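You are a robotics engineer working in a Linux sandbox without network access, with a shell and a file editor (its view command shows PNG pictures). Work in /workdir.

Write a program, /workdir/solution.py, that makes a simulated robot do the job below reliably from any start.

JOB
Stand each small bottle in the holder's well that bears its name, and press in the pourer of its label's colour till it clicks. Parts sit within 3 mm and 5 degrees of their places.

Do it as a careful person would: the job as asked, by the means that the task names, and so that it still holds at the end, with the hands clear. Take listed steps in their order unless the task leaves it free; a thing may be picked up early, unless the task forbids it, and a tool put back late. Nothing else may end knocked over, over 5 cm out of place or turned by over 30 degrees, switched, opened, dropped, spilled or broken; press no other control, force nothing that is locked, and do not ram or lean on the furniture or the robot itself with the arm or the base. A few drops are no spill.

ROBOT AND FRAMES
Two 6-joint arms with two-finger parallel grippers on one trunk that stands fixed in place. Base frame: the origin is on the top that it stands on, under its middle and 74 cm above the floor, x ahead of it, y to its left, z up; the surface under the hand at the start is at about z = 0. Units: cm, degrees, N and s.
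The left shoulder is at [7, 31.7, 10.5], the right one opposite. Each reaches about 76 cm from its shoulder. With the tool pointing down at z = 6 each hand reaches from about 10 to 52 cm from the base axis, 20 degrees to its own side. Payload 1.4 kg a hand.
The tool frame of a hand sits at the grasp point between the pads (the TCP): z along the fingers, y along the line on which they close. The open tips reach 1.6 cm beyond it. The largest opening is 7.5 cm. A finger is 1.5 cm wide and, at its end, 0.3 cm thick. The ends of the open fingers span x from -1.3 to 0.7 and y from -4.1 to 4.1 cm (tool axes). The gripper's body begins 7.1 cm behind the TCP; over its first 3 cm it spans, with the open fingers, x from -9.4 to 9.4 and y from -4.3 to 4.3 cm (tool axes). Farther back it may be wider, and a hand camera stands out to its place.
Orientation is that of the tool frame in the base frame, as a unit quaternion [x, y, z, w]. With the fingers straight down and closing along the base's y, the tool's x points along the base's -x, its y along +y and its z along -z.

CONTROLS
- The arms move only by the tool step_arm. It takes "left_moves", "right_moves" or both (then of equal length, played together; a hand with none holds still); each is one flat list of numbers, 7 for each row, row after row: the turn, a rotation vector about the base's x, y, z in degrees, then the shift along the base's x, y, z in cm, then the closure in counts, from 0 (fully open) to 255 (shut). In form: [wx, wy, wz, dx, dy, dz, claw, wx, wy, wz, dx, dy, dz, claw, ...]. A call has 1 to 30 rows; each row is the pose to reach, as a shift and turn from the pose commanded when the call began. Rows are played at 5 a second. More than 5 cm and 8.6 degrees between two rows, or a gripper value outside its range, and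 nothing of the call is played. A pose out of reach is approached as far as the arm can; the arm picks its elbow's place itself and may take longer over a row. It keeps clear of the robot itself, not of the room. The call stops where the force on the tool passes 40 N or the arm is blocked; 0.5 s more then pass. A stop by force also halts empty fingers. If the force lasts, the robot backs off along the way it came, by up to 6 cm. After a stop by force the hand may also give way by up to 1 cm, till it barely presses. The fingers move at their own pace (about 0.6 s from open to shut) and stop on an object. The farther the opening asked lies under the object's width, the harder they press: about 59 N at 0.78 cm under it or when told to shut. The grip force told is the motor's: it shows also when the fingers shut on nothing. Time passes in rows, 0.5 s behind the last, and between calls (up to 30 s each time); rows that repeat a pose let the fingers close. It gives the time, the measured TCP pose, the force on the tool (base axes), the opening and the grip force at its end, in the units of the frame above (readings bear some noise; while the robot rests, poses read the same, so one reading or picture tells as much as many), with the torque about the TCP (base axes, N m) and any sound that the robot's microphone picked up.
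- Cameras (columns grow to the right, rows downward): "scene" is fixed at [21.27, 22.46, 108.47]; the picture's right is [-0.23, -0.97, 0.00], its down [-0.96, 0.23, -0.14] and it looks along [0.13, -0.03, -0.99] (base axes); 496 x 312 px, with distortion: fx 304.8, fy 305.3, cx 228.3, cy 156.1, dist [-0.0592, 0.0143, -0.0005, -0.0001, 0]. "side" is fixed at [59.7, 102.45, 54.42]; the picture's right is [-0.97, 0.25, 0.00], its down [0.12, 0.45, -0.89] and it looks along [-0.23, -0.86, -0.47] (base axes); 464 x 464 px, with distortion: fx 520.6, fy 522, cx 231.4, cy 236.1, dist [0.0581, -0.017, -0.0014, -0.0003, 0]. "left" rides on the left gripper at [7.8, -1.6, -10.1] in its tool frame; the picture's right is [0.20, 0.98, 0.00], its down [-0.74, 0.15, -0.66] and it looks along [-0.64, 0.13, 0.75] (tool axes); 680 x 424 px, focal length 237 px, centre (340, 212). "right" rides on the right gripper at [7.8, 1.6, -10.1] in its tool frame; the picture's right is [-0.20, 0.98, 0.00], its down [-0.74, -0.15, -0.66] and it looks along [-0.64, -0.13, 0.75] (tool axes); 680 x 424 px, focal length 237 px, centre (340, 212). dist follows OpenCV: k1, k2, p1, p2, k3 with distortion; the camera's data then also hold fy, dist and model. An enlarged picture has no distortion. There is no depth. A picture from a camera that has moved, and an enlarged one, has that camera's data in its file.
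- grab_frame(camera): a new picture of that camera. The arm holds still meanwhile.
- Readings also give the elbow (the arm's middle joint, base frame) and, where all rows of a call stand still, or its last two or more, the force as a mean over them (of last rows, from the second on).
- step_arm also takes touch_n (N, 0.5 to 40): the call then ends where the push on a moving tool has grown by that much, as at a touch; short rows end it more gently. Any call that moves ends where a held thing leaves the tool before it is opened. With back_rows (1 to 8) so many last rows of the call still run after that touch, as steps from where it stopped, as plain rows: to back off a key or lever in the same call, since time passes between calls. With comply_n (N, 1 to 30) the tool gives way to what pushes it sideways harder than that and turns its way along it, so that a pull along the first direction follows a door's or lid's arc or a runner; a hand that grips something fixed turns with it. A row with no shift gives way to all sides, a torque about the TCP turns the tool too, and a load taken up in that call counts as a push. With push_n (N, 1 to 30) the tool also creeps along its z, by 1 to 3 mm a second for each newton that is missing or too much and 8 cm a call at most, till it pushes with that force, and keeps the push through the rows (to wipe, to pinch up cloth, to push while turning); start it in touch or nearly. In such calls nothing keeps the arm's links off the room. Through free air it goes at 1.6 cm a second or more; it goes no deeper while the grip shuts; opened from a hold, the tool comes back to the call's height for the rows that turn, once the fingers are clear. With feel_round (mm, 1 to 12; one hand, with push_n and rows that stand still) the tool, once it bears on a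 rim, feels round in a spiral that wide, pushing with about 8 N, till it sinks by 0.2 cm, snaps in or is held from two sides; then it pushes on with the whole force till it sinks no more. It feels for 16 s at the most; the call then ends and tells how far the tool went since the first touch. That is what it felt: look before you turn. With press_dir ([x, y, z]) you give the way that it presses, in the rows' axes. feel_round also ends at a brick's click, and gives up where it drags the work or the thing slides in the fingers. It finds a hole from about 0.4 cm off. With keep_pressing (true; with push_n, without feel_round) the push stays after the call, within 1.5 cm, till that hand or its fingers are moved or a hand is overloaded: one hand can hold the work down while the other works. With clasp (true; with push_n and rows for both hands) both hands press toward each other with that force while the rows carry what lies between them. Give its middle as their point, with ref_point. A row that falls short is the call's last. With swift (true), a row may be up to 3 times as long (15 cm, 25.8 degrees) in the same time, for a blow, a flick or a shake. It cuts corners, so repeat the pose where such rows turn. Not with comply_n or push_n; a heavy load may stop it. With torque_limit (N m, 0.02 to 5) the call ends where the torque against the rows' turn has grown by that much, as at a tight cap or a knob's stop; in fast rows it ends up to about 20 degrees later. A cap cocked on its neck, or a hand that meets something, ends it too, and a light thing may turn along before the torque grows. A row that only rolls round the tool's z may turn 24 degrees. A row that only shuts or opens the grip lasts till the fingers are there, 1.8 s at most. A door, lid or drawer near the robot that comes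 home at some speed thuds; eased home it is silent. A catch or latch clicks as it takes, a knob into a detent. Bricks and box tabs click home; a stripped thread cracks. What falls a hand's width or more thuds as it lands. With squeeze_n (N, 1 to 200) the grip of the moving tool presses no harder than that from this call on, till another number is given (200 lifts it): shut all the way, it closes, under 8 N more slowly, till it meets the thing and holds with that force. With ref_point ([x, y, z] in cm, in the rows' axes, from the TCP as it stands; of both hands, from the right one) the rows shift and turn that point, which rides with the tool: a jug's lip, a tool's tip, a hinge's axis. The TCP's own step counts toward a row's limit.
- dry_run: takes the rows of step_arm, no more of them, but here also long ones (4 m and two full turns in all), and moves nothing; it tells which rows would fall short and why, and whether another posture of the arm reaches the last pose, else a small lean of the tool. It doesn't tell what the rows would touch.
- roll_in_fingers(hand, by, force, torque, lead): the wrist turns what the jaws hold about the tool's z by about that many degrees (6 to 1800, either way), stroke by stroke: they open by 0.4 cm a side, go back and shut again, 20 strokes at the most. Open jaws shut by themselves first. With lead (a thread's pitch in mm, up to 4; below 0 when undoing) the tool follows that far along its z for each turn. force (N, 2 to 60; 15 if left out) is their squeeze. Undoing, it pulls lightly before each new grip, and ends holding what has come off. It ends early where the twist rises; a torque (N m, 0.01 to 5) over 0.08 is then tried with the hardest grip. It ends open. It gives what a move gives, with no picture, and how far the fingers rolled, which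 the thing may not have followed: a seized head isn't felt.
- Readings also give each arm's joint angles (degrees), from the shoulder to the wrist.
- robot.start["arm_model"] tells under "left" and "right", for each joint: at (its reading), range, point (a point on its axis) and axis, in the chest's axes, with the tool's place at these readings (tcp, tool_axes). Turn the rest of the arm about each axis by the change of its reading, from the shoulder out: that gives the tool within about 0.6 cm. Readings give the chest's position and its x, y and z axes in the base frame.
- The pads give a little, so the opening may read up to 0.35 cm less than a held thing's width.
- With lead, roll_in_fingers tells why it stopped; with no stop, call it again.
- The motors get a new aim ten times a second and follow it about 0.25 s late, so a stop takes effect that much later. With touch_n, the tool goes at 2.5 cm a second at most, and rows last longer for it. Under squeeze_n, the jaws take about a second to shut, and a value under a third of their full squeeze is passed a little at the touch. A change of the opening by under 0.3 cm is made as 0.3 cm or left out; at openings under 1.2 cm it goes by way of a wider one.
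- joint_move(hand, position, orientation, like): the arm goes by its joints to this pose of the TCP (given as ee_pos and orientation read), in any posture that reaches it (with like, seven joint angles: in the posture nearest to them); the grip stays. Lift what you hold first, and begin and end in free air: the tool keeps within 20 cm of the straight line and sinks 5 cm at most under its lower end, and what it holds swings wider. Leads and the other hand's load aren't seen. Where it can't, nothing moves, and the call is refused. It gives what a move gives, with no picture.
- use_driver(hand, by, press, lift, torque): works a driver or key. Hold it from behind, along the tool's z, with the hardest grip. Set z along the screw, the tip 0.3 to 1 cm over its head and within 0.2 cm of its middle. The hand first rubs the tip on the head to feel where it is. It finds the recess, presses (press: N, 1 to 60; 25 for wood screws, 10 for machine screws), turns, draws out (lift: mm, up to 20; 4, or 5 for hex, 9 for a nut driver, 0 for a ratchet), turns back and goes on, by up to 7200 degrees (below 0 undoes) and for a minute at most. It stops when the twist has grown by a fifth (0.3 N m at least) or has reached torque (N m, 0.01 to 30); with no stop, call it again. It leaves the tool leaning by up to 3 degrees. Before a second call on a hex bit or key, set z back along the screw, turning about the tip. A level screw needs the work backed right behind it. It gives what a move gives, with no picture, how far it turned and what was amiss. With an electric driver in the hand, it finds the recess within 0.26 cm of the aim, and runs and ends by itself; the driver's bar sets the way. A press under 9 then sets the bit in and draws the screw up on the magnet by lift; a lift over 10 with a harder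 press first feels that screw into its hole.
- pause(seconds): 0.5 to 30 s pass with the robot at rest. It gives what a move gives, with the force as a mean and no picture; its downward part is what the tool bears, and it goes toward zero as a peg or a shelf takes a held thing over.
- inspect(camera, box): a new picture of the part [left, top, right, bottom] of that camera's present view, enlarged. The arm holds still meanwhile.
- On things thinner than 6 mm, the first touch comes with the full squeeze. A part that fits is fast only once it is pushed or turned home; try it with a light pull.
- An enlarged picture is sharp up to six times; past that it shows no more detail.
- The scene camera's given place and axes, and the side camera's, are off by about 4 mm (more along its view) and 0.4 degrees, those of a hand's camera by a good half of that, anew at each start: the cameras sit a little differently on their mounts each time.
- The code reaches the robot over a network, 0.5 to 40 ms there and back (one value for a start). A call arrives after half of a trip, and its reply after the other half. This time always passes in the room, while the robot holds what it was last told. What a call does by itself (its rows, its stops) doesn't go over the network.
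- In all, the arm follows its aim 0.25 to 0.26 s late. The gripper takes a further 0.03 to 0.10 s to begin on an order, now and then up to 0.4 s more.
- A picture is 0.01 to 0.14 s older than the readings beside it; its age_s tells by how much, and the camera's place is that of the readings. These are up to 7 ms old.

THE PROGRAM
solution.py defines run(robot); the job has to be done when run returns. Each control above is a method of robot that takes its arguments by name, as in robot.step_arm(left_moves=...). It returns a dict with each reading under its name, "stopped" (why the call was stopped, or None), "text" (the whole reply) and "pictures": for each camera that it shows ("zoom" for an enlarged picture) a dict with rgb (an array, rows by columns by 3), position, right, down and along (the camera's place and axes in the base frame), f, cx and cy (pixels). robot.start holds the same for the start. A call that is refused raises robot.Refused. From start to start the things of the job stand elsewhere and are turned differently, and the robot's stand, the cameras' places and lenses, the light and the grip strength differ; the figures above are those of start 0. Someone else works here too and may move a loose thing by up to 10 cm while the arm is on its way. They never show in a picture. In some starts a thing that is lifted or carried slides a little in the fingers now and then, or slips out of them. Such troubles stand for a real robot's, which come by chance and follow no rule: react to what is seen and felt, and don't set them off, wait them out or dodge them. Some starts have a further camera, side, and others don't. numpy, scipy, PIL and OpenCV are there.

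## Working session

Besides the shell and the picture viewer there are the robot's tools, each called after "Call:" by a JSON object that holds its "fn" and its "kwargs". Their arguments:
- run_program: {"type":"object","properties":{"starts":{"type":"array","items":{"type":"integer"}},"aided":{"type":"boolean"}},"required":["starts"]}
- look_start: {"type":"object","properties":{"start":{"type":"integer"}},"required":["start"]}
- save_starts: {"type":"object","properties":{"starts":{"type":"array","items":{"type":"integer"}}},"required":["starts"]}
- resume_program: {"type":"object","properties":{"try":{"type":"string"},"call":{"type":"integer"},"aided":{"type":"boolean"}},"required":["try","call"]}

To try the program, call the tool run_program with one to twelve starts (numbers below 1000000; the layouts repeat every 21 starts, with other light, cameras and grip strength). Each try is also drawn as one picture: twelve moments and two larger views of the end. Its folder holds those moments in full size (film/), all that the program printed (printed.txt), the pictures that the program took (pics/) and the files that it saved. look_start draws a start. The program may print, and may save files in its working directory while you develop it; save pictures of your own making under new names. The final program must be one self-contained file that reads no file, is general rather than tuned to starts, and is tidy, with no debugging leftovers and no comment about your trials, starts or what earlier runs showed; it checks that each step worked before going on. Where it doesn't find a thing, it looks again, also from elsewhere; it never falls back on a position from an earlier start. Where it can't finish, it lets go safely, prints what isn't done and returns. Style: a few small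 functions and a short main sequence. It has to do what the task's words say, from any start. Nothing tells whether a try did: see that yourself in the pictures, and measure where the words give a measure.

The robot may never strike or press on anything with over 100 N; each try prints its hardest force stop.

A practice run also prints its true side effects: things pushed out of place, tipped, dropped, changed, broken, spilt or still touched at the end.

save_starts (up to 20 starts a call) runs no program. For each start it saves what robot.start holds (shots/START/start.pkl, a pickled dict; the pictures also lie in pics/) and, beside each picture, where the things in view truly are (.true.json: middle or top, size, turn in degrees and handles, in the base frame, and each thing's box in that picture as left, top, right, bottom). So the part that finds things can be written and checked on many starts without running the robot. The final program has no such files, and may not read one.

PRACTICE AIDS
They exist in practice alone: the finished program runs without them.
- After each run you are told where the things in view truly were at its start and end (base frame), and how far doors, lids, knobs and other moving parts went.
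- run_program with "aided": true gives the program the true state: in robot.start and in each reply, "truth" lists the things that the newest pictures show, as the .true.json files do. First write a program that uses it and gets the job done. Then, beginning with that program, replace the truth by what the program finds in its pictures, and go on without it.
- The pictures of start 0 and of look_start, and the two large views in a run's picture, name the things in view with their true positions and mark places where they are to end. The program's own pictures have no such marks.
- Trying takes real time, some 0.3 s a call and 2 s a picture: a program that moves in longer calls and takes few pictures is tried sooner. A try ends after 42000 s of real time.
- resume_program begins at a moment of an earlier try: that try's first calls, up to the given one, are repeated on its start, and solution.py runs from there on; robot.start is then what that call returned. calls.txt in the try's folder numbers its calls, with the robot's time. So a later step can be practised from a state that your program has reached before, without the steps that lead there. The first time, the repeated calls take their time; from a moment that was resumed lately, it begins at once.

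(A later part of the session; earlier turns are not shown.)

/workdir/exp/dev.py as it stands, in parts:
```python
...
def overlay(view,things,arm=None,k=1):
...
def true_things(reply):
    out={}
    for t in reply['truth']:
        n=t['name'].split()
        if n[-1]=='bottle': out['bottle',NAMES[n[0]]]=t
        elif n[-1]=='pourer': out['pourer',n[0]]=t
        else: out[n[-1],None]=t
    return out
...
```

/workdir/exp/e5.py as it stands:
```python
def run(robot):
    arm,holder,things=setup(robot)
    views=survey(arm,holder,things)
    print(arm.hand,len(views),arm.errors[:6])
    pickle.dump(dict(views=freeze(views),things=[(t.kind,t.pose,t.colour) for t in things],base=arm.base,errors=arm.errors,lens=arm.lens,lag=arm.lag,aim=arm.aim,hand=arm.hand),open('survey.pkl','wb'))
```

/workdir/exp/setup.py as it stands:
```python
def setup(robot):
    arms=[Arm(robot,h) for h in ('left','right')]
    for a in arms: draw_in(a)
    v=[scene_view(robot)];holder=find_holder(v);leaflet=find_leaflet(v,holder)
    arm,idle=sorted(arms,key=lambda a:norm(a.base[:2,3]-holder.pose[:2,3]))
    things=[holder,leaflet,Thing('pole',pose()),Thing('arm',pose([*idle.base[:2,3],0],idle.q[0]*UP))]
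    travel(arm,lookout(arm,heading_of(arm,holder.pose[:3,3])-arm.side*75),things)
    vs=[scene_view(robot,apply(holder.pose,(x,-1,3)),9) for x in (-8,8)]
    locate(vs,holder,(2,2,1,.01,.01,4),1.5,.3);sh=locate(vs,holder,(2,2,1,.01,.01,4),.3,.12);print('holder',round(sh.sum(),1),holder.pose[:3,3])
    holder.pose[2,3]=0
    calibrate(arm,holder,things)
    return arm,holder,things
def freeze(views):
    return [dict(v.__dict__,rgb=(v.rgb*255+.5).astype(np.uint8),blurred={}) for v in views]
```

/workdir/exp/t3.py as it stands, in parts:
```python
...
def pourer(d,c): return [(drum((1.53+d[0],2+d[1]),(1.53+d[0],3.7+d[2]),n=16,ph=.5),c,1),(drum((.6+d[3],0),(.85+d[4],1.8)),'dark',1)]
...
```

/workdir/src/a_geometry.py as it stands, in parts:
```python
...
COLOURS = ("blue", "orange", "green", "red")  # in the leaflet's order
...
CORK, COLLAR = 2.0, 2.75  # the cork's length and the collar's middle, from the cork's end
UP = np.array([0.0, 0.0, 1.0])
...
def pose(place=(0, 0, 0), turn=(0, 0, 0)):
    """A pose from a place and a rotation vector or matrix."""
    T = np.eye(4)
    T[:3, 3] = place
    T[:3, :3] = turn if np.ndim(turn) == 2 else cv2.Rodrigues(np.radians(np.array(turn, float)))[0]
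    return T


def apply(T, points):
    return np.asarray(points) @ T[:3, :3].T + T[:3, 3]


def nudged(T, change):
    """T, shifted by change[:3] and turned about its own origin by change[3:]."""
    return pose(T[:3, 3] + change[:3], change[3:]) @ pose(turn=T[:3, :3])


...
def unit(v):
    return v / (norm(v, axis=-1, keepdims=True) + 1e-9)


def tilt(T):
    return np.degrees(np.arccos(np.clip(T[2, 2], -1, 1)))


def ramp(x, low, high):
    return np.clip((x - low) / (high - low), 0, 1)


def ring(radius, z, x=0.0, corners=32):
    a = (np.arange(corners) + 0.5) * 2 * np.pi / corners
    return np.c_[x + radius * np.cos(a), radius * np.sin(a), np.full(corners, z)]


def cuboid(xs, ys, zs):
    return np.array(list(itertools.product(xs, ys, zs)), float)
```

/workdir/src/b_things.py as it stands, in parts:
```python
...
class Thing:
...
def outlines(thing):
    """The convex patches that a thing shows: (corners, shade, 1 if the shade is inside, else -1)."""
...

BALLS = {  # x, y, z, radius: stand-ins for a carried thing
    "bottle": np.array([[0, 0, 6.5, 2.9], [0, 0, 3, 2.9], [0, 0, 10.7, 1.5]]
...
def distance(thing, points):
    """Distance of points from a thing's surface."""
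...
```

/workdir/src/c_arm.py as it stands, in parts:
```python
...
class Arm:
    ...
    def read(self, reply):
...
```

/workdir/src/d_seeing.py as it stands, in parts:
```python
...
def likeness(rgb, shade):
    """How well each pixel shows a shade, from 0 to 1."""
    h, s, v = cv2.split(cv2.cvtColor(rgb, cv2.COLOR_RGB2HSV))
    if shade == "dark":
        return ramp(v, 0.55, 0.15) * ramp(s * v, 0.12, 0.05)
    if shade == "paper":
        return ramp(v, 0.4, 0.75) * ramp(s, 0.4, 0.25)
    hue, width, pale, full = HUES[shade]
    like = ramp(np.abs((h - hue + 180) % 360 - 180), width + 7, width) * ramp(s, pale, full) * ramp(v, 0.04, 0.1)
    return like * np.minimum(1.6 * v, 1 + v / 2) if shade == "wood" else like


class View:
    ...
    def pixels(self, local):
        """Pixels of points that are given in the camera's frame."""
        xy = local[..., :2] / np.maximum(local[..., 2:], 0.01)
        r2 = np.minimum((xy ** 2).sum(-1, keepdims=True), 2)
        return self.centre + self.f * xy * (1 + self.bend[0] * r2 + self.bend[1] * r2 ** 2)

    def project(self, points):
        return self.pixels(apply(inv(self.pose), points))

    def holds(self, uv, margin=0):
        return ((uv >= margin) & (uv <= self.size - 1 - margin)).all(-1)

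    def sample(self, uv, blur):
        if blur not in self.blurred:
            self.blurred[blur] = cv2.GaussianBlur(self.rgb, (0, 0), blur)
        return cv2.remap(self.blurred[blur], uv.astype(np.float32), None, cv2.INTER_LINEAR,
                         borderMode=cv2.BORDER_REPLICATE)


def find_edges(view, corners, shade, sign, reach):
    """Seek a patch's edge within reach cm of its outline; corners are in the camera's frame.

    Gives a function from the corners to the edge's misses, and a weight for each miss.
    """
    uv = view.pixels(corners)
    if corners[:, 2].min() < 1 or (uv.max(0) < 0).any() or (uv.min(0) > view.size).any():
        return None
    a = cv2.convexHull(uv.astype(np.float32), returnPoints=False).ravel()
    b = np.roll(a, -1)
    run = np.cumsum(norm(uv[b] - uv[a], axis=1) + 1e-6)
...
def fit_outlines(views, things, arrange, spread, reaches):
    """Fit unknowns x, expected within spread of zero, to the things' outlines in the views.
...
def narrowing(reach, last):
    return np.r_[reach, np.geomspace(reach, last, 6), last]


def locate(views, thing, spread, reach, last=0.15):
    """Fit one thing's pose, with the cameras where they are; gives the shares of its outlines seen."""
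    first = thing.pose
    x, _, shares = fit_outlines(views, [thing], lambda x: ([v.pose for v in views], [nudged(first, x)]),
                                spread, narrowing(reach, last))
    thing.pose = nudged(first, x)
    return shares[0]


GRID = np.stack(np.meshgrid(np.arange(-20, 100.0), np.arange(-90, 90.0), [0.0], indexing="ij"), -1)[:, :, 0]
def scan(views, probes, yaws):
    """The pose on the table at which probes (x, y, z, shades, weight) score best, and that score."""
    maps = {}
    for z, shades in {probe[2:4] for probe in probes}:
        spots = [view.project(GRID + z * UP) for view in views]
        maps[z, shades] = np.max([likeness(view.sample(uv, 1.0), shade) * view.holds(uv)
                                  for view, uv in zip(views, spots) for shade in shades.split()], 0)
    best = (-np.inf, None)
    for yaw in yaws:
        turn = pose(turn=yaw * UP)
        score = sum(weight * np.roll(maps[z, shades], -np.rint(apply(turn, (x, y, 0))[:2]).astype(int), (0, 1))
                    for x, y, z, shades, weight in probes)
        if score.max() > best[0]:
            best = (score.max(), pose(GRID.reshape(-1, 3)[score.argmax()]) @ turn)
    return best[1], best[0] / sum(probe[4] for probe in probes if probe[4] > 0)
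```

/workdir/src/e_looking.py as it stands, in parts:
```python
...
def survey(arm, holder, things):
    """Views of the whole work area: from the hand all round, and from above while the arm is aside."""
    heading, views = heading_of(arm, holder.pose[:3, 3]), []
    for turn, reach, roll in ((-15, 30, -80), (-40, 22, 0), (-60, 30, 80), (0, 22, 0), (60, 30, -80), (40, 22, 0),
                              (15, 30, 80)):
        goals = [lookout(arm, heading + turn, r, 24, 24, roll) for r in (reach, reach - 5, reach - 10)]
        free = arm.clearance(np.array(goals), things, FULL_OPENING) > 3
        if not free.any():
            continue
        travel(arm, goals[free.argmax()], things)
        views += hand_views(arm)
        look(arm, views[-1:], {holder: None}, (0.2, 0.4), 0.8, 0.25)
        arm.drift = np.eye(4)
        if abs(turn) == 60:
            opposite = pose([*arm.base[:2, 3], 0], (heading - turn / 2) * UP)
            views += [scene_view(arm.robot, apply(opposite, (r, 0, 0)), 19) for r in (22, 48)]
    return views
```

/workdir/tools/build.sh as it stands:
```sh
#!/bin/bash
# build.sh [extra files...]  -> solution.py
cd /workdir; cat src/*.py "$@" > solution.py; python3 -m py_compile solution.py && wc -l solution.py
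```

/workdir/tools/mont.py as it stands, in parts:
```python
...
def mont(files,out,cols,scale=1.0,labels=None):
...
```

```bash
cd /workdir; cat > tools/offl.py <<'E'
import glob,pickle,json
from tools.util import *
def load_src(g,*extra):
    for f in sorted(glob.glob('/workdir/src/*.py'))+['/workdir/exp/dev.py',*extra]: exec(compile(open(f).read(),f,'exec'),g)
def thaw(g,ds):
    out=[]
    for d in ds:
        v=g['View'].__new__(g['View']);v.__dict__.update(d);v.rgb=d['rgb'].astype(np.float32)/255;v.blurred={};out.append(v)
    return out
E
python3 - <<'E'
from tools.offl import *
load_src(globals())
d=pickle.load(open('runs/008_start16/survey.pkl','rb'));vs=thaw(globals(),d['views']);th=[Thing(*t) for t in d['things']]
mont([overlay(v,th[:2]) for v in vs],'v/a.png',3,0.75)
E
```

```text
(no output)
```

View /workdir/v/a.png

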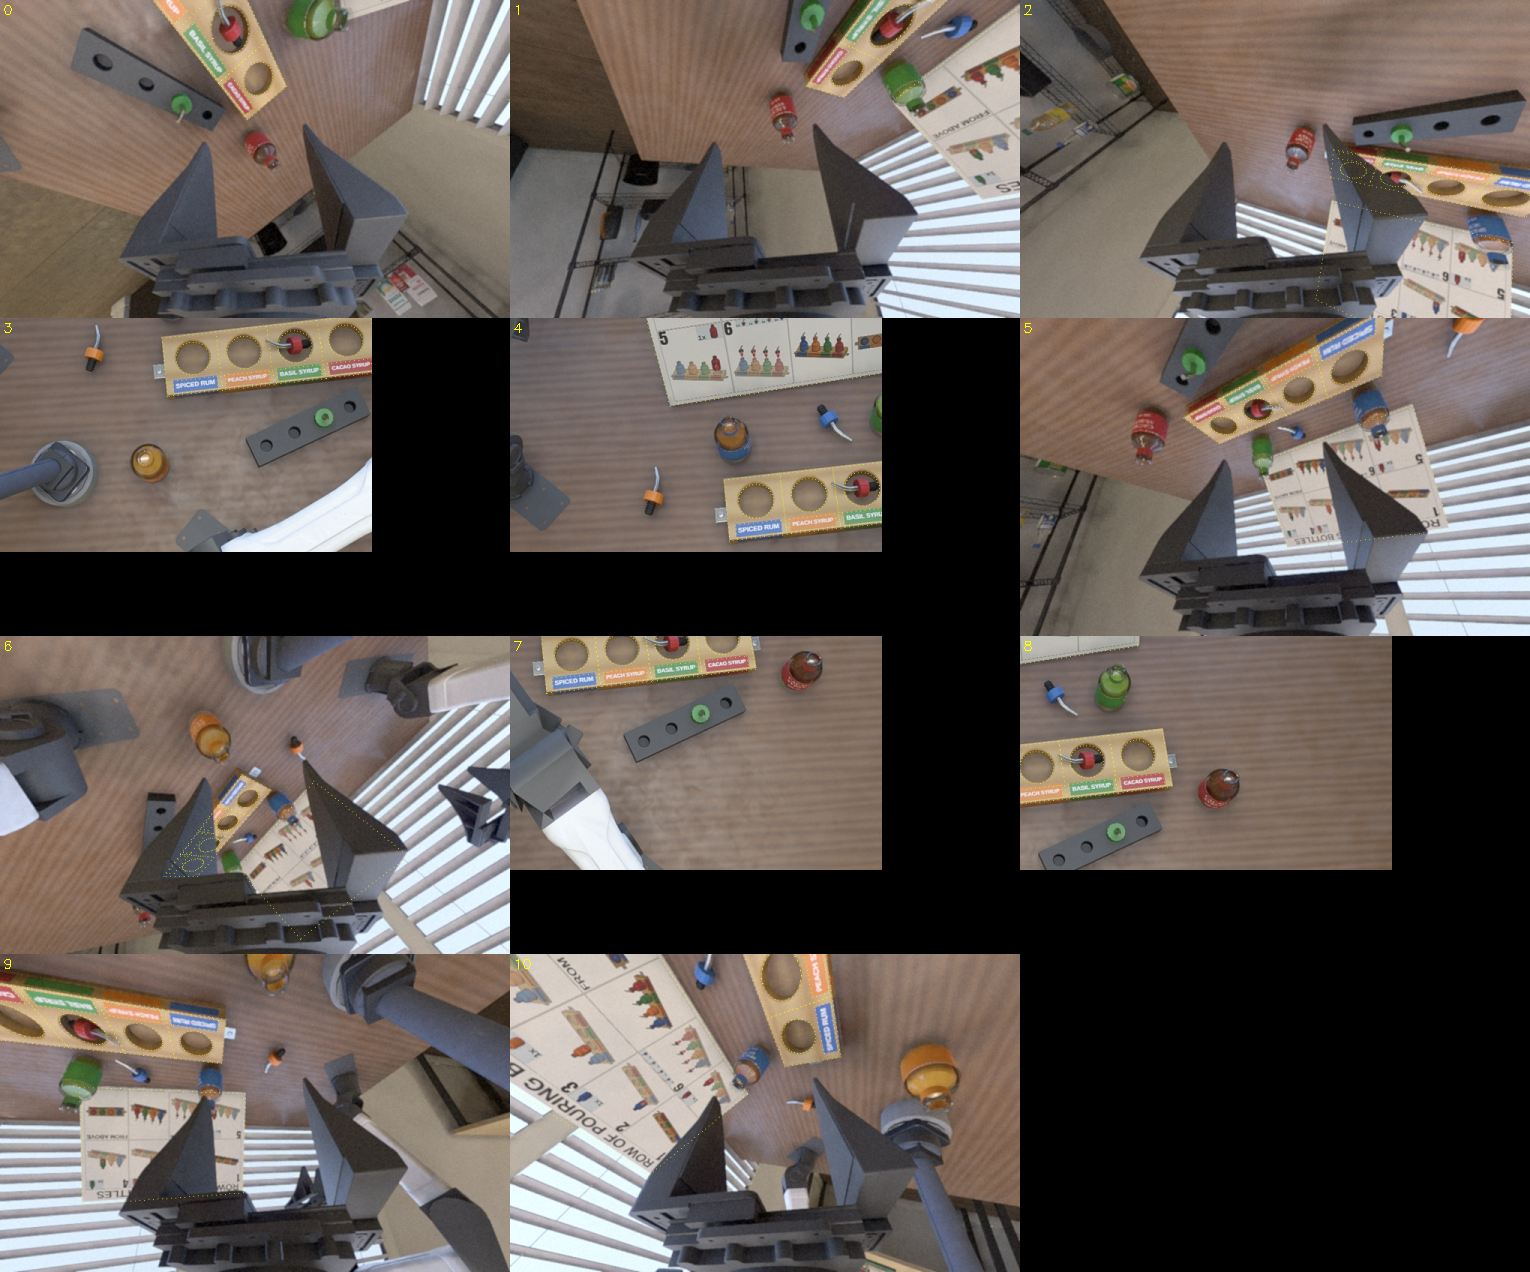

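```bash
cd /workdir; python3 - <<'E'
s=open('src/d_seeing.py').read()
s=s.replace('''    if shade == "paper":
''','''    if shade == "steel":
        return ramp(v, 0.1, 0.4) * ramp(s, 0.5, 0.05)
    if shade == "paper":
''')
s+='''def match(views, patches, poses):
    """For each pose and view, how well the patches show their shades inside their outlines and not round them."""
    ways, scores = ring(1, 0, corners=12)[:, :2], np.zeros((len(poses), len(views)))
    for view, score in zip(views, scores.T):
        seen = inv(view.pose) @ poses
        for corners, shade, _ in (patch for patch in patches if patch[2] > 0):
            middle = seen[:, :3, :3] @ corners.mean(0) + seen[:, :3, 3]
            shown = np.flatnonzero(view.holds(view.pixels(middle)) & (middle[:, 2] > 5))
            if len(shown):
                uv = view.pixels(corners @ seen[shown, :3, :3].transpose(0, 2, 1) + seen[shown, None, :3, 3])
                rim = np.take_along_axis(uv, (ways @ uv.transpose(0, 2, 1)).argmax(2)[..., None], 1)
                inner = np.hstack([rim + share * (uv.mean(1, keepdims=True) - rim) for share in (0.3, 0.65)])
                outer = rim + ways * 0.5 * view.f[0] / middle[shown, 2, None, None]
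                inside, outside = (likeness(view.sample(spots, 0.7), shade).mean(1) for spots in (inner, outer))
                score[shown] += np.maximum(inside - outside, 0) ** 2
    return scores


def best_match(views, patches, poses):
    return poses[match(views, patches, poses).sum(1).argmax()]


def shifted(T, shifts):
    poses = np.tile(T, (len(shifts), 1, 1))
    poses[:, :3, 3] += shifts
    return poses


def turn_spout(views, pourer):
    """Turn a pourer about its axis till its bent spout lies where the views show it."""
    spins = np.array([pose(turn=spin * UP) for spin in range(0, 360, 15)])
    pourer.pose = best_match(views, SPOUT, pourer.pose @ spins)


def spot(views, thing, places, others):
    """The bottle or pourer of this colour that the views show best at one of the places."""
    middle, heights = (4.7, [0]) if thing.kind == "bottle" else (0, [1.5, 3.3, 4.8])
    points = np.concatenate([places + (middle + z) * UP for z in heights])
    tinted = np.max([likeness(v.sample(v.project(points)[:, None], 1.5), thing.colour)[:, 0] for v in views], 0)
    points = points[(tinted > 0.2) & (np.min([distance(other, points) for other in others], 0) > 0.5)]
    if not len(points):
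        return None
    if thing.kind == "bottle":
        found = Thing("bottle", best_match(views, outlines(thing), shifted(pose(), points - middle * UP)), thing.colour)
        locate(views, found, (1, 1, 0.01, 0.01, 0.01, 0.01), 1, 0.3)
        return found
    ball = [(np.r_[ring(1.3, 0), ring(0.9, 0.9), ring(0.9, -0.9), [1.3 * UP, -1.3 * UP]], thing.colour, 1)]
    collar = best_match(views, ball, shifted(pose(), points))
    collar = best_match(views, ball, shifted(collar, cuboid(*[np.linspace(-0.75, 0.75, 7)] * 3)))
    poses = np.array([collar @ pose(turn=yaw * UP) @ pose(turn=(0, lean, 0)) @ pose(-COLLAR * UP, spin * UP)
                      for lean in (0, 30, 60, 75, 90) for yaw in range(0, 360, 12 if lean else 90)
                      for spin in range(0, 360, 60)])
    found = Thing("pourer", best_match(views, outlines(thing) + SPOUT, poses), thing.colour)
    locate(views, found, (0.7, 0.7, 0.7, 8, 8, 8), 0.6, 0.25)
    turn_spout(views, found)
    return found


'''
s=s.replace('''    x, _, shares = fit_outlines(views, [thing], lambda x: ([v.pose for v in views], [nudged(first, x)]),
                                spread, narrowing(reach, last))
    thing.pose = nudged(first, x)
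''','''    x, _, shares = fit_outlines(views, [thing], lambda x: ([v.pose for v in views], [moved(thing, x)]),
                                spread, narrowing(reach, last))
    thing.pose = moved(thing, x)
''').replace("    first = thing.pose\n    x, _","    x, _")
open('src/d_seeing.py','w').write(s)
s=open('src/b_things.py').read()
s=s.replace('''BALLS = {''','''def moved(thing, change):
    """A thing's pose after a shift and a turn about its middle."""
    middle = pose({"pourer": COLLAR, "bottle": 5}.get(thing.kind, 0) * UP)
    return nudged(thing.pose @ middle, change) @ inv(middle)


SPOUT = [(np.r_[ring(0.36, z0, x0, 8), ring(0.36, z1, x1, 8)], "steel", 1) for x0, z0, x1, z1 in (
    (0, 3.7, 0.05, 5.2), (0.05, 5.2, 0.6, 6.7), (0.6, 6.7, 1.5, 7.85))]
BALLS = {''')
open('src/b_things.py','w').write(s)
E
cat > exp/t6.py <<'E'
from tools.offl import *
load_src(globals())
import sys,os
def truth_of(run):
    s=int(run.split('start')[-1]);s=28 if s%21==7 else s%21
    return true_things({'truth':[x for f in glob.glob(f'shots/{s}/pics/*.true.json') for x in json.load(open(f))['things']]})
crops=[]
for f in sorted(glob.glob('runs/*/survey.pkl')):
    d=pickle.load(open(f,'rb'));vs=thaw(globals(),d['views']);th=[Thing(*t) for t in d['things']];T=truth_of(f.split('/')[1])
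    places=GRID[norm(GRID-d['base'][:3,3],axis=-1)<80];t0=time.time();line_=[]
    for kind in ('bottle','pourer'):
        for c in COLOURS:
            x=spot(vs,Thing(kind,pose(),c),places,th)
            m=match(vs,outlines(x)[:1],x.pose[None])[0]
            far=places[norm(places[:,:2]-x.pose[:2,3],axis=1)>7];y=spot(vs,Thing(kind,pose(),c),far,th);m2=match(vs,outlines(y)[:1],y.pose[None])[0]
            sh=locate(vs,Thing(kind,x.pose,c),[.01]*6,.3,.3);sh2=locate(vs,Thing(kind,y.pose,c),[.01]*6,.3,.3)
            e=apply(x.pose,(0,0,5.9 if kind=='bottle' else 4))-T[kind,c]['centre']
            print(f[5:-11],kind[0],c[0],'err',e.round(1),'tilt',round(tilt(x.pose)),T[kind,c]['tilt'],'m',m.sum().round(1),np.sort(m)[::-1][:2],'sh',np.sort(sh[:,0])[::-1][:2],'| 2nd',m2.sum().round(1),m2.max().round(1),np.sort(sh2[:,0])[::-1][:2])
            th.append(x)
    print(time.time()-t0)
E
python3 - < exp/t6.py
```

```text
008_start0 b b err [-0.3 -0.5 -0. ] tilt 0 0 m 0.9 [0.3  0.25] sh [0.92 0.62] | 2nd 0.3 0.1 [0. 0.]
008_start0 b o err [-0.3 -0.6 -0. ] tilt 0 0 m 1.1 [0.27 0.27] sh [0.98 0.92] | 2nd 0.1 0.1 [0.15 0.12]
008_start0 b g err [-0.1 -0.5 -0. ] tilt 0 0 m 1.9 [0.69 0.67] sh [0.81 0.76] | 2nd 0.2 0.1 [0.14 0.08]
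008_start0 b r err [-0.2 -0.5  0. ] tilt 0 0 m 0.9 [0.31 0.17] sh [0.6  0.57] | 2nd 0.3 0.1 [0. 0.]Traceback (most recent call last):
  File "<stdin>", line 13, in <module>
  File "/workdir/src/d_seeing.py", line 201, in spot
    tinted = np.max([likeness(v.sample(v.project(points)[:, None], 1.5), thing.colour)[:, 0] for v in views], 0)
                              ~~~~~~~~^^^^^^^^^^^^^^^^^^^^^^^^^^^^^^^^^
  File "/workdir/src/d_seeing.py", line 50, in sample
    return cv2.remap(self.blurred[blur], uv.astype(np.float32), None, cv2.INTER_LINEAR,
           ~~~~~~~~~^^^^^^^^^^^^^^^^^^^^^^^^^^^^^^^^^^^^^^^^^^^^^^^^^^^^^^^^^^^^^^^^^^^
                     borderMode=cv2.BORDER_REPLICATE)
                     ^^^^^^^^^^^^^^^^^^^^^^^^^^^^^^^^
cv2.error: OpenCV(4.12.0) /io/opencv/modules/imgproc/src/imgwarp.cpp:1713: error: (-215:Assertion failed) dst.cols < SHRT_MAX && dst.rows < SHRT_MAX && src.cols < SHRT_MAX && src.rows < SHRT_MAX in function 'remap'
```

```bash
cd /workdir; python3 - <<'E'
s=open('src/d_seeing.py').read()
s=s.replace("points = np.concatenate([places + (middle + z) * UP for z in heights])","points = np.array([places + (middle + z) * UP for z in heights])")
s=s.replace("likeness(v.sample(v.project(points)[:, None], 1.5), thing.colour)[:, 0] for v","v.tint(points, thing.colour) for v")
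s=s.replace('''

def find_edges''','''
    def tint(self, points, shade):
        uv = self.project(points)
        return likeness(self.sample(uv, 1.0), shade) * self.holds(uv)


def find_edges''')
s=s.replace('''    maps = {}
    for z, shades in {probe[2:4] for probe in probes}:
        spots = [view.project(GRID + z * UP) for view in views]
        maps[z, shades] = np.max([likeness(view.sample(uv, 1.0), shade) * view.holds(uv)
                                  for view, uv in zip(views, spots) for shade in shades.split()], 0)
''','''    maps = {(z, shade): np.max([view.tint(GRID + z * UP, shade) for view in views], 0)
            for z, shade in {probe[2:4] for probe in probes}}
''').replace("maps[z, shades]","maps[z, shade]").replace("z, shades, weight","z, shade, weight")
open('src/d_seeing.py','w').write(s)
E
python3 - < exp/t6.py
```

```text
008_start0 b b err [-0.3 -0.5 -0. ] tilt 0 0 m 0.9 [0.3  0.25] sh [0.92 0.62] | 2nd 0.3 0.1 [0. 0.]
008_start0 b o err [-0.3 -0.6 -0. ] tilt 0 0 m 1.1 [0.27 0.27] sh [0.98 0.92] | 2nd 0.1 0.1 [0.15 0.12]
008_start0 b g err [-0.1 -0.5 -0. ] tilt 0 0 m 1.9 [0.69 0.67] sh [0.81 0.76] | 2nd 0.2 0.1 [0.14 0.08]
008_start0 b r err [-0.2 -0.5  0. ] tilt 0 0 m 0.9 [0.31 0.17] sh [0.6  0.57] | 2nd 0.3 0.1 [0. 0.]
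008_start0 p b err [-0.  -0.4 -0. ] tilt 88 90 m 5.8 [1. 1.] sh [1. 1.] | 2nd 1.1 0.4 [0.25 0.25]
008_start0 p o err [-0.2 -0.5  0. ] tilt 90 90 m 3.0 [0.9  0.56] sh [0.89 0.86] | 2nd 0.8 0.3 [0.59 0.51]
008_start0 p g err [-0.3 -0.4  0.2] tilt 88 90 m 4.8 [1. 1.] sh [1. 1.] | 2nd 0.7 0.7 [0.49 0.  ]
008_start0 p r err [-0.3 -0.5 -0.1] tilt 91 90 m 4.5 [1.   0.97] sh [1.  0.9] | 2nd 1.8 0.4 [0.66 0.44]
6.783706426620483
008_start1 b b err [-0.2 -0.5  0. ] tilt 0 0 m 0.9 [0.25 0.19] sh [0.63 0.62] | 2nd 0.4 0.1 [0.11 0.04]
008_start1 b o err [-0.1 -0.6  0. ] tilt 0 0 m 1.7 [0.49 0.45] sh [0.88 0.84] | 2nd 0.1 0.0 [0.16 0.12]
008_start1 b g err [-0.2 -0.4 -0. ] tilt 0 0 m 3.5 [0.67 0.63] sh [0.87 0.82] | 2nd 0.4 0.1 [0.2  0.17]
008_start1 b r err [-0.  -0.4  0. ] tilt 0 0 m 1.2 [0.4  0.35] sh [0.72 0.59] | 2nd 0.3 0.1 [0.1  0.05]
008_start1 p b err [-0.  -0.3  0.1] tilt 13 0 m 5.9 [0.92 0.92] sh [0.76 0.67] | 2nd 0.6 0.1 [0.73 0.61]
008_start1 p o err [ 0.1 -0.   0.4] tilt 64 90 m 5.2 [0.98 0.89] sh [0.8  0.75] | 2nd 0.2 0.1 [0.67 0.38]
008_start1 p g err [-0.1 -0.4 -0.1] tilt 91 90 m 3.8 [1.   0.92] sh [1.   0.93] | 2nd 1.4 1.0 [0.71 0.31]
008_start1 p r err [-0.  -0.4  0.1] tilt 89 90 m 5.8 [1. 1.] sh [1. 1.] | 2nd 0.8 0.8 [0.95 0.  ]
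7.115828037261963
008_start16 b b err [0.4 0.2 0. ] tilt 0 0 m 1.0 [0.25 0.22] sh [0.5  0.46] | 2nd 0.3 0.1 [0.12 0.1 ]
008_start16 b o err [0.3 0.  0. ] tilt 0 0 m 1.0 [0.52 0.39] sh [0.87 0.85] | 2nd 0.3 0.1 [0.15 0.1 ]
008_start16 b g err [ 0.2 -0.1 -0. ] tilt 0 0 m 3.6 [0.74 0.72] sh [0.75 0.73] | 2nd 0.7 0.2 [0.13 0.12]
008_start16 b r err [-10.6  19.    0. ] tilt 0 0 m 0.5 [0.11 0.08] sh [0.1 0.1] | 2nd 0.8 0.3 [0.56 0.54]
008_start16 p b err [ 0.4  0.2 -0.3] tilt 86 90 m 6.6 [1. 1.] sh [0.94 0.94] | 2nd 2.1 0.9 [0.6  0.57]
008_start16 p o err [0.6 0.  0.3] tilt 74 90 m 4.5 [1.   0.99] sh [1.   0.95] | 2nd 1.0 0.3 [0.5  0.26]
008_start16 p g err [ 0.8 -1.  -0.2] tilt 55 0 m 5.7 [1.   0.92] sh [0.91 0.9 ] | 2nd 0.7 0.2 [0.66 0.61]
008_start16 p r err [ 0.4 -0.  -0.1] tilt 68 70 m 7.1 [0.92 0.92] sh [0.89 0.89] | 2nd 1.5 0.3 [0.56 0.56]
7.113722801208496
008_start6 b b err [-0.2  0.3  0. ] tilt 0 0 m 0.4 [0.16 0.13] sh [0.54 0.54] | 2nd 0.4 0.1 [0.12 0.06]
008_start6 b o err [20.3 18.6  0. ] tilt 0 0 m 0.3 [0.09 0.09] sh [0.12 0.08] | 2nd 0.6 0.2 [0.97 0.94]
008_start6 b g err [ 0.   0.3 -0. ] tilt 0 0 m 2.4 [0.73 0.63] sh [0.83 0.72] | 2nd 0.8 0.3 [0.13 0.1 ]
008_start6 b r err [ 0.   0.2 -0. ] tilt 0 0 m 0.9 [0.35 0.33] sh [0.6  0.59] | 2nd 0.3 0.1 [0.08 0.03]
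008_start6 p b err [-0.3  0.1  0.3] tilt 85 90 m 5.6 [1. 1.] sh [1. 1.] | 2nd 0.9 0.9 [0.88 0.  ]
008_start6 p o err [-0.1  0.5 -0.4] tilt 100 90 m 3.3 [0.94 0.94] sh [0.78 0.72] | 2nd 0.8 0.2 [0.42 0.41]
008_start6 p g err [-0.3  0.   0.2] tilt 88 90 m 3.4 [0.99 0.92] sh [0.84 0.72] | 2nd 1.1 0.3 [0.4  0.39]
008_start6 p r err [ 0.   0.6 -0.7] tilt 89 70 m 5.7 [1. 1.] sh [0.79 0.77] | 2nd 1.3 0.7 [0.75 0.53]
7.346625328063965
```

```bash
cd /workdir; cat >> tools/offl.py <<'E'
def load_survey(g,f):
    d=pickle.load(open(f,'rb'));vs=thaw(g,d['views']);th=[g['Thing'](*t) for t in d['things']]
    sc=[v for v in vs if v.pose[2,3]>80];h=g['Thing']('holder',th[0].pose,th[0].colour);g['locate'](sc,h,(1,1,1,.01,.01,.01),.6,.15)
    for v in sc: v.pose[:3,3]-=h.pose[:3,3]-th[0].pose[:3,3]
    s=int(f.split('start')[-1].split('/')[0]);s=28 if s%21==7 else s%21
    T=g['true_things']({'truth':[x for f in glob.glob(f'shots/{s}/pics/*.true.json') for x in json.load(open(f))['things']]})
    return d,vs,th,T
def crops(g,vs,x,r=6,n=160,extra=()):
    out=[]
    for v in vs:
        p=g['apply'](x.pose,(0,0,4));L=g['apply'](np.linalg.inv(v.pose),p);uv=v.project(p)
        if L[2]<3 or not v.holds(uv): continue
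        k=n/2/(r*v.f[0]/L[2]);M=np.array([[k,0,n/2-k*uv[0]],[0,k,n/2-k*uv[1]]])
        im=cv2.warpAffine((v.rgb[...,::-1]**.75*255).astype(np.uint8),M,(n,n),flags=cv2.INTER_CUBIC)
        for X,s,sg in g['outlines'](x)+list(extra):
            h=cv2.convexHull((v.project(g['apply'](x.pose,X))@M[:,:2].T+M[:,2]).astype(np.float32))[:,0]
            for a,b in zip(h,np.roll(h,-1,0)):
                for u in np.arange(0,1,5/max(np.linalg.norm(b-a),5)): cv2.circle(im,tuple(np.rint(a+u*(b-a)).astype(int)),0,(0,255,255),-1)
        out.append(im)
    return out
E
cat > exp/t6.py <<'E'
from tools.offl import *
load_src(globals())
rows=[]
for f in sorted(glob.glob('runs/*/survey.pkl')):
    d,vs,th,T=load_survey(globals(),f)
    places=GRID[norm(GRID-d['base'][:3,3],axis=-1)<80];t0=time.time()
    for kind in ('pourer',):
        for c in COLOURS:
            x=spot(vs,Thing(kind,pose(),c),places,th)
            e=apply(x.pose,(0,0,5.9 if kind=='bottle' else 4))-T[kind,c]['centre']
            print(f[5:-11],kind[0],c[0],'err',e.round(1),'tilt',round(tilt(x.pose)),T[kind,c]['tilt'])
            if abs(tilt(x.pose)-T[kind,c]['tilt'])>8: cs=crops(globals(),vs,x,extra=SPOUT)[:9];rows+=cs+[cs[0]*0]*(9-len(cs))
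mont(rows,'v/a.png',9)
E
python3 - < exp/t6.py
```

```text
008_start0 p b err [ 0.  -0.3 -0. ] tilt 87 90
008_start0 p o err [-0.2 -0.5  0. ] tilt 90 90
008_start0 p g err [-0.3 -0.4  0.2] tilt 88 90
008_start0 p r err [-0.3 -0.4 -0.2] tilt 92 90
008_start1 p b err [-0.  -0.3  0.1] tilt 11 0
008_start1 p o err [-0.3 -1.4  2.1] tilt 32 90
008_start1 p g err [-0.  -0.4 -0.2] tilt 91 90
008_start1 p r err [ 0.  -0.4  0. ] tilt 90 90
008_start16 p b err [ 0.1 -0.  -0. ] tilt 85 90
008_start16 p o err [ 0.5 -0.2  0.5] tilt 76 90
008_start16 p g err [ 0.7  1.  -1.3] tilt 108 0
008_start16 p r err [ 0.2 -0.1  0.1] tilt 68 70
008_start6 p b err [-0.3  0.1  0.4] tilt 85 90
008_start6 p o err [-0.4  0.3  0. ] tilt 96 90
008_start6 p g err [-0.3 -0.   0.3] tilt 88 90
008_start6 p r err [-0.4  0.2  0.1] tilt 68 70
```

View /workdir/v/a.png

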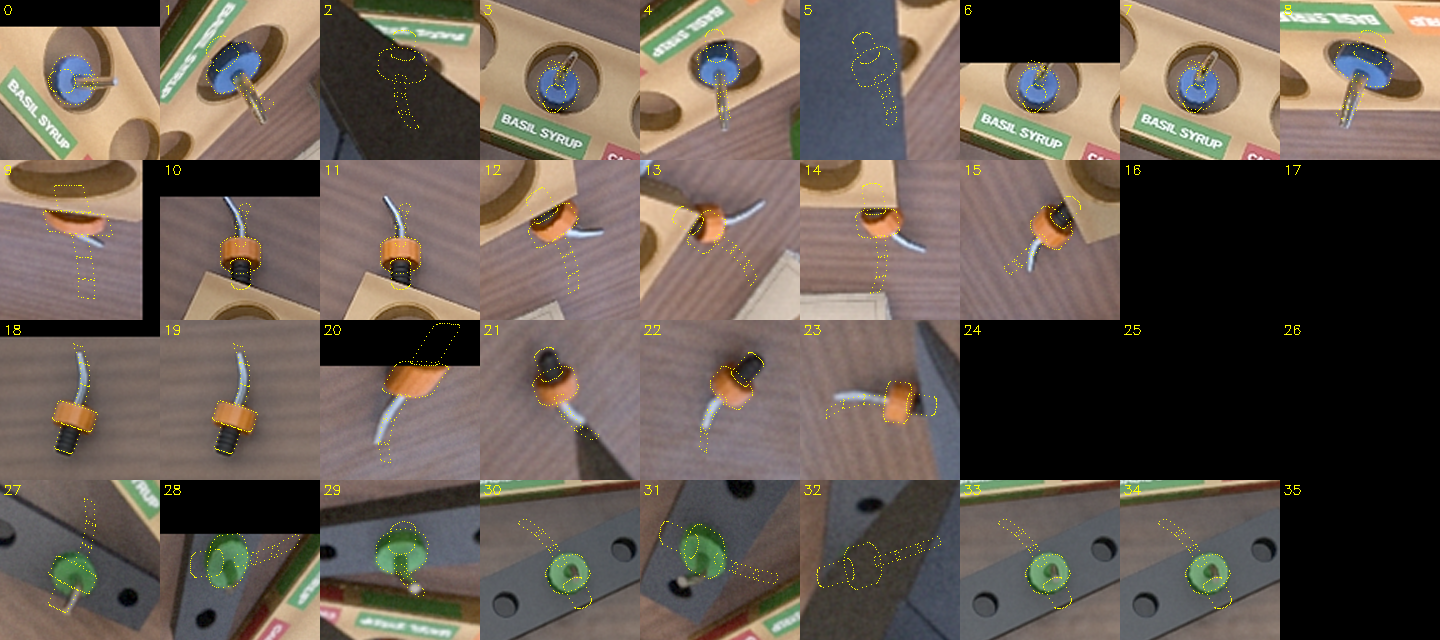

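```bash
cd /workdir; python3 - <<'E'
s=open('src/d_seeing.py').read()
s=s.replace('''    if shade == "steel":
        return ramp(v, 0.1, 0.4) * ramp(s, 0.5, 0.05)
''','')
s=s[:s.index('def match(')]
s+='''def match(views, patches, poses):
    """For each pose, how well the views show the patches' shades inside their outlines and not round them."""
    ways, score = ring(1, 0, corners=12)[:, :2], np.zeros(len(poses))
    for view, (corners, shade, _) in itertools.product(views, patches):
        seen = inv(view.pose) @ poses
        middle = seen[:, :3, :3] @ corners.mean(0) + seen[:, :3, 3]
        shown = np.flatnonzero(view.holds(view.pixels(middle)) & (middle[:, 2] > 5))
        if len(shown):
            uv = view.pixels(apply(seen[shown], corners))
            rim = np.take_along_axis(uv, (ways @ uv.transpose(0, 2, 1)).argmax(2)[..., None], 1)
            inner = np.hstack([rim + share * (uv.mean(1, keepdims=True) - rim) for share in (0.2, 0.55)])
            outer = rim + ways * 0.5 * view.f[0] / middle[shown, 2, None, None]
            inside, outside = (likeness(view.sample(spots, 0.7), shade).mean(1) for spots in (inner, outer))
            score[shown] += np.maximum(inside - outside, 0) ** 2
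    return score


def spout_match(views, poses):
    """For each pose of a pourer, how clearly the views show a narrow streak along its spout."""
    score = 0
    for view in views:
        local = apply(inv(view.pose) @ poses, SPOUT)
        uv = view.pixels(local)
        across = unit(np.gradient(uv, axis=1))[..., ::-1] * [1, -1] * view.f[0] / np.maximum(local[..., 2:], 5)
        rgb = np.array([view.sample(uv + offset * across, 0.7) for offset in np.linspace(-0.6, 0.6, 7)])
        streak = norm(np.diff(rgb, axis=0), axis=-1).sum(0) - norm(rgb[0] - rgb[-1], axis=-1)
        score += (ramp(streak / (norm(rgb, axis=-1).mean(0) + 0.15), 0.05, 0.5) * view.holds(uv)).mean(1) ** 2
    return score


def shifted(T, shifts):
    poses = np.tile(T, (len(shifts), 1, 1))
    poses[:, :3, 3] += shifts
    return poses


def turn_spout(views, pourer):
    """Turn a pourer about its axis till its bent spout lies where the views show it."""
    poses = pourer.pose @ np.array([pose(turn=spin * UP) for spin in range(0, 360, 10)])
    pourer.pose = poses[spout_match(views, poses).argmax()]


def likely_places(views, patch, points, count):
    """The few points, well apart, about which a patch is seen best."""
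    points = points[np.max([view.tint(points[None] + patch[0].mean(0), patch[1])[0] for view in views], 0) > 0.15]
    score = match(views, [patch], shifted(pose(), points))
    while count and score.max(initial=0) > 0.03:
        best, count = points[score.argmax()], count - 1
        score[norm(points - best, axis=1) < 3] = 0
        near = best + cuboid(*[np.linspace(-0.75, 0.75, 7)] * 2, [0])
        yield near[match(views, [patch], shifted(pose(), near)).argmax()]


def spot_bottle(views, colour, places):
    """The bottle of this colour that the views show best at one of the places, and how sure that is."""
    found = [(None, 0)]
    for place in likely_places(views, outlines(Thing("bottle", pose(), colour))[0], places, 5):
        bottle = Thing("bottle", pose(place), colour)
        shares = locate(views, bottle, (1, 1, 0.01, 0.01, 0.01, 0.01), 1, 0.3)
        found.append((bottle, (shares[:, 0] ** 2 + shares[:, 0] * shares[:, 2]).sum()))
    return max(found, key=lambda pair: pair[1])


def spot_pourer(views, colour, places, others):
    """The same for a pourer, in any of the ways in which it can rest among the others."""
    ball = (np.r_[ring(1.3, 0), ring(0.9, 0.9), ring(0.9, -0.9), [1.3 * UP, -1.3 * UP]], colour, 1)
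    pourer, best = Thing("pourer", pose(), colour), 0
    for height, lean in RESTS:
        points = places + height * UP
        room = np.min([distance(other, points) for other in others], 0)
        for collar in likely_places(views, ball, points[(room > 0.3) & (room < (np.inf if height < 2 else 3))], 2):
            poses = np.array([pose(collar, yaw * UP) @ pose(turn=(0, lean, 0)) @ pose(-COLLAR * UP, spin * UP)
                              for yaw in range(0, 360, 10 if lean else 360) for spin in range(0, 360, 45)])
            score = match(views, outlines(pourer), poses) + 0.5 * spout_match(views, poses)
            if score.max() > best:
                pourer.pose, best = poses[score.argmax()], score.max()
    if not best:
        return None, 0
    shares = locate(views, pourer, (0.5, 0.5, 0.05, 1, 1, 6), 0.6, 0.25)
    turn_spout(views, pourer)
    return pourer, best


'''
open('src/d_seeing.py','w').write(s)
s=open('src/b_things.py').read()
a=s.index('SPOUT = ');b=s.index('BALLS = {')
s=s[:a]+'''SPOUT = np.array([(0.085 * (z - 3.5) ** 2, 0, z) for z in np.linspace(4.2, 7.7, 8)])
RESTS = ((1.5, 90), (2.65, 68), (3.65, 0), (4.6, 90))  # a pourer's collar height and tilt
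'''+s[b:]
open('src/b_things.py','w').write(s)
s=open('src/a_geometry.py').read()
s=s.replace("return np.asarray(points) @ T[:3, :3].T + T[:3, 3]","return np.asarray(points) @ np.swapaxes(T[..., :3, :3], -1, -2) + (T[:3, 3] if T.ndim == 2 else T[:, None, :3, 3])")
open('src/a_geometry.py','w').write(s)
s=open('tools/offl.py').read()
s=s.replace("        out.append(im)\n","        if x.kind=='pourer':\n            for u in v.project(g['apply'](x.pose,g['SPOUT']))@M[:,:2].T+M[:,2]: cv2.circle(im,tuple(np.rint(u).astype(int)),1,(255,0,255),-1)\n        out.append(im)\n")
open('tools/offl.py','w').write(s)
E
cat > exp/t6.py <<'E'
from tools.offl import *
load_src(globals())
rows=[]
for f in sorted(glob.glob('runs/*/survey.pkl')):
    d,vs,th,T=load_survey(globals(),f)
    places=GRID[norm(GRID-d['base'][:3,3],axis=-1)<80];t0=time.time();out=[];xs=[]
    for kind in ('bottle','pourer'):
        for c in COLOURS:
            fn=lambda p:spot_bottle(vs,c,p) if kind=='bottle' else spot_pourer(vs,c,p,th)
            x,sure=fn(places);y,s2=fn(places[norm(places[:,:2]-x.pose[:2,3],axis=1)>7])
            xs.append((x,sure,s2,apply(x.pose,(0,0,5.9 if kind=='bottle' else 4))-T[kind,c]['centre']));th.append(x)
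    off=np.median([e for *_,e in xs],0)
    for x,sure,s2,e in xs:
        bad=norm(e-off)>.7 or abs(tilt(x.pose)-T[x.kind,x.colour]['tilt'])>8
        out.append(f"{x.kind[0]}{x.colour[0]} {norm(e-off):.1f} {sure:.1f}/{s2:.1f}"+' BAD'*int(bad))
        if bad or tilt(x.pose)<80 and x.kind=='pourer': cs=crops(globals(),vs,x)[:9];rows+=cs+[cs[0]*0]*(9-len(cs))
    print(f[5:-11],' | '.join(out),round(time.time()-t0))
if rows: mont(rows,'v/a.png',9)
E
python3 - < exp/t6.py
```

```text
008_start0 bb 0.1 3.6/0.4 | bo 0.1 6.1/0.6 | bg 0.1 2.8/0.3 | br 0.0 4.5/0.2 | pb 0.2 10.9/3.9 | po 0.0 5.0/1.8 | pg 0.1 9.6/3.6 | pr 0.1 8.5/3.4 12
008_start1 bb 0.1 3.6/0.8 | bo 0.1 5.3/0.3 | bg 0.0 6.5/0.3 | br 0.1 4.7/0.3 | pb 0.1 8.0/3.9 | po 0.1 7.4/3.3 | pg 0.0 6.5/5.2 | pr 0.1 11.0/3.2 12
008_start16 bb 5.0 0.2/0.2 BAD | bo 0.1 3.5/0.4 | bg 0.0 5.5/0.2 | br 0.0 4.0/0.2 | pb 0.2 10.2/4.4 | po 0.1 9.2/4.3 | pg 8.5 5.6/5.5 BAD | pr 0.1 11.9/2.8 13
008_start6 bb 0.0 2.9/0.2 | bo 0.1 3.7/0.9 | bg 0.0 4.7/0.2 | br 0.1 3.7/0.1 | pb 0.1 9.9/3.5 | po 0.1 6.8/2.9 | pg 0.2 6.9/4.5 | pr 0.1 8.6/3.2 12
```

View /workdir/v/a.png

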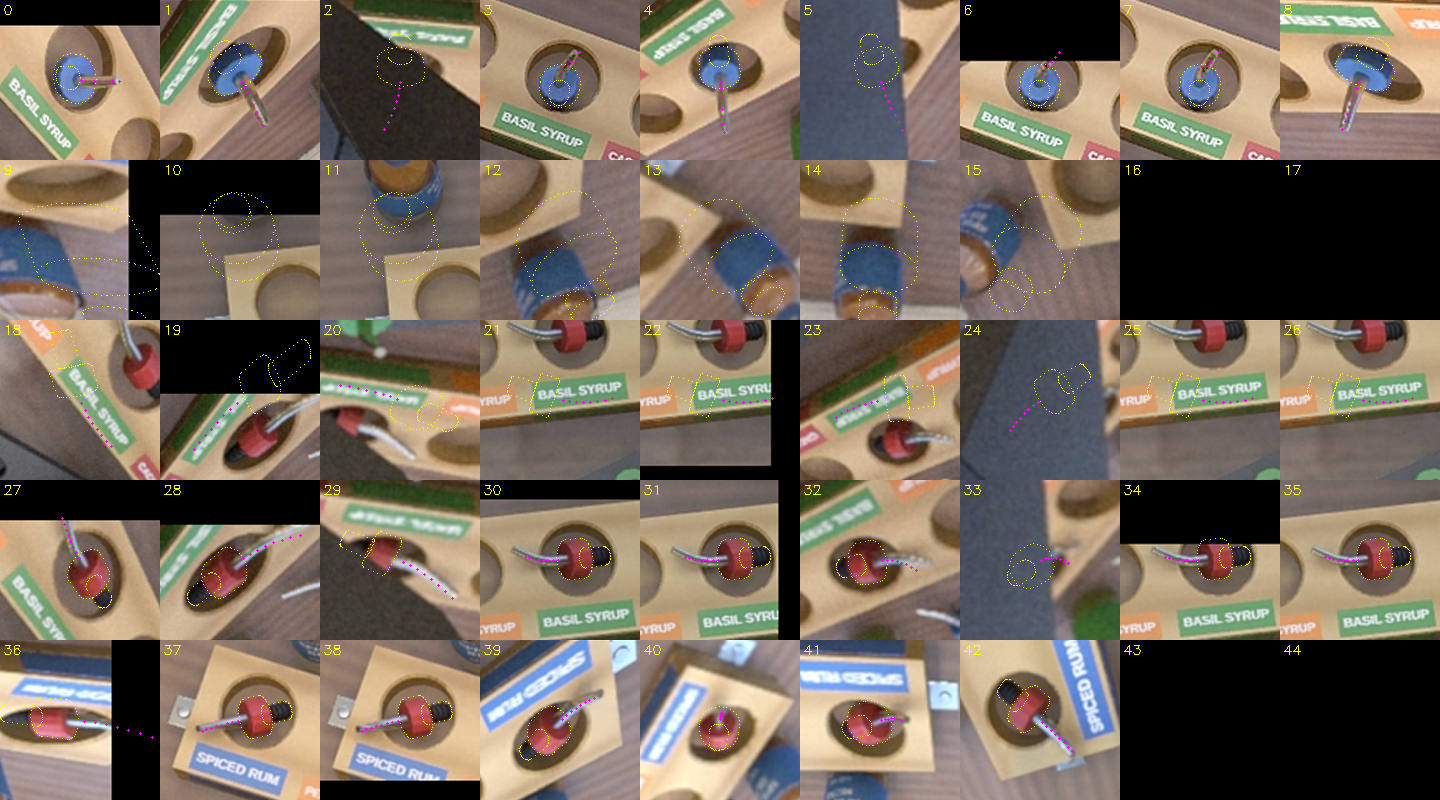

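```bash
cd /workdir; python3 - <<'E'
s=open('src/e_looking.py').read()
s=s.replace('''((-15, 30, -80), (-40, 22, 0), (-60, 30, 80), (0, 22, 0), (60, 30, -80), (40, 22, 0),
                              (15, 30, 80))''','''((-10, 28, -80), (-40, 17, 0), (-60, 28, 80), (0, 17, 0), (60, 28, -80), (40, 17, 0),
                              (10, 28, 80))''').replace("for r in (reach, reach - 5, reach - 10)]","for r in (reach, reach - 5, reach + 5)]")
open('src/e_looking.py','w').write(s)
E
tools/build.sh exp/dev.py exp/setup.py exp/e5.py
```

```text
812 solution.py
```

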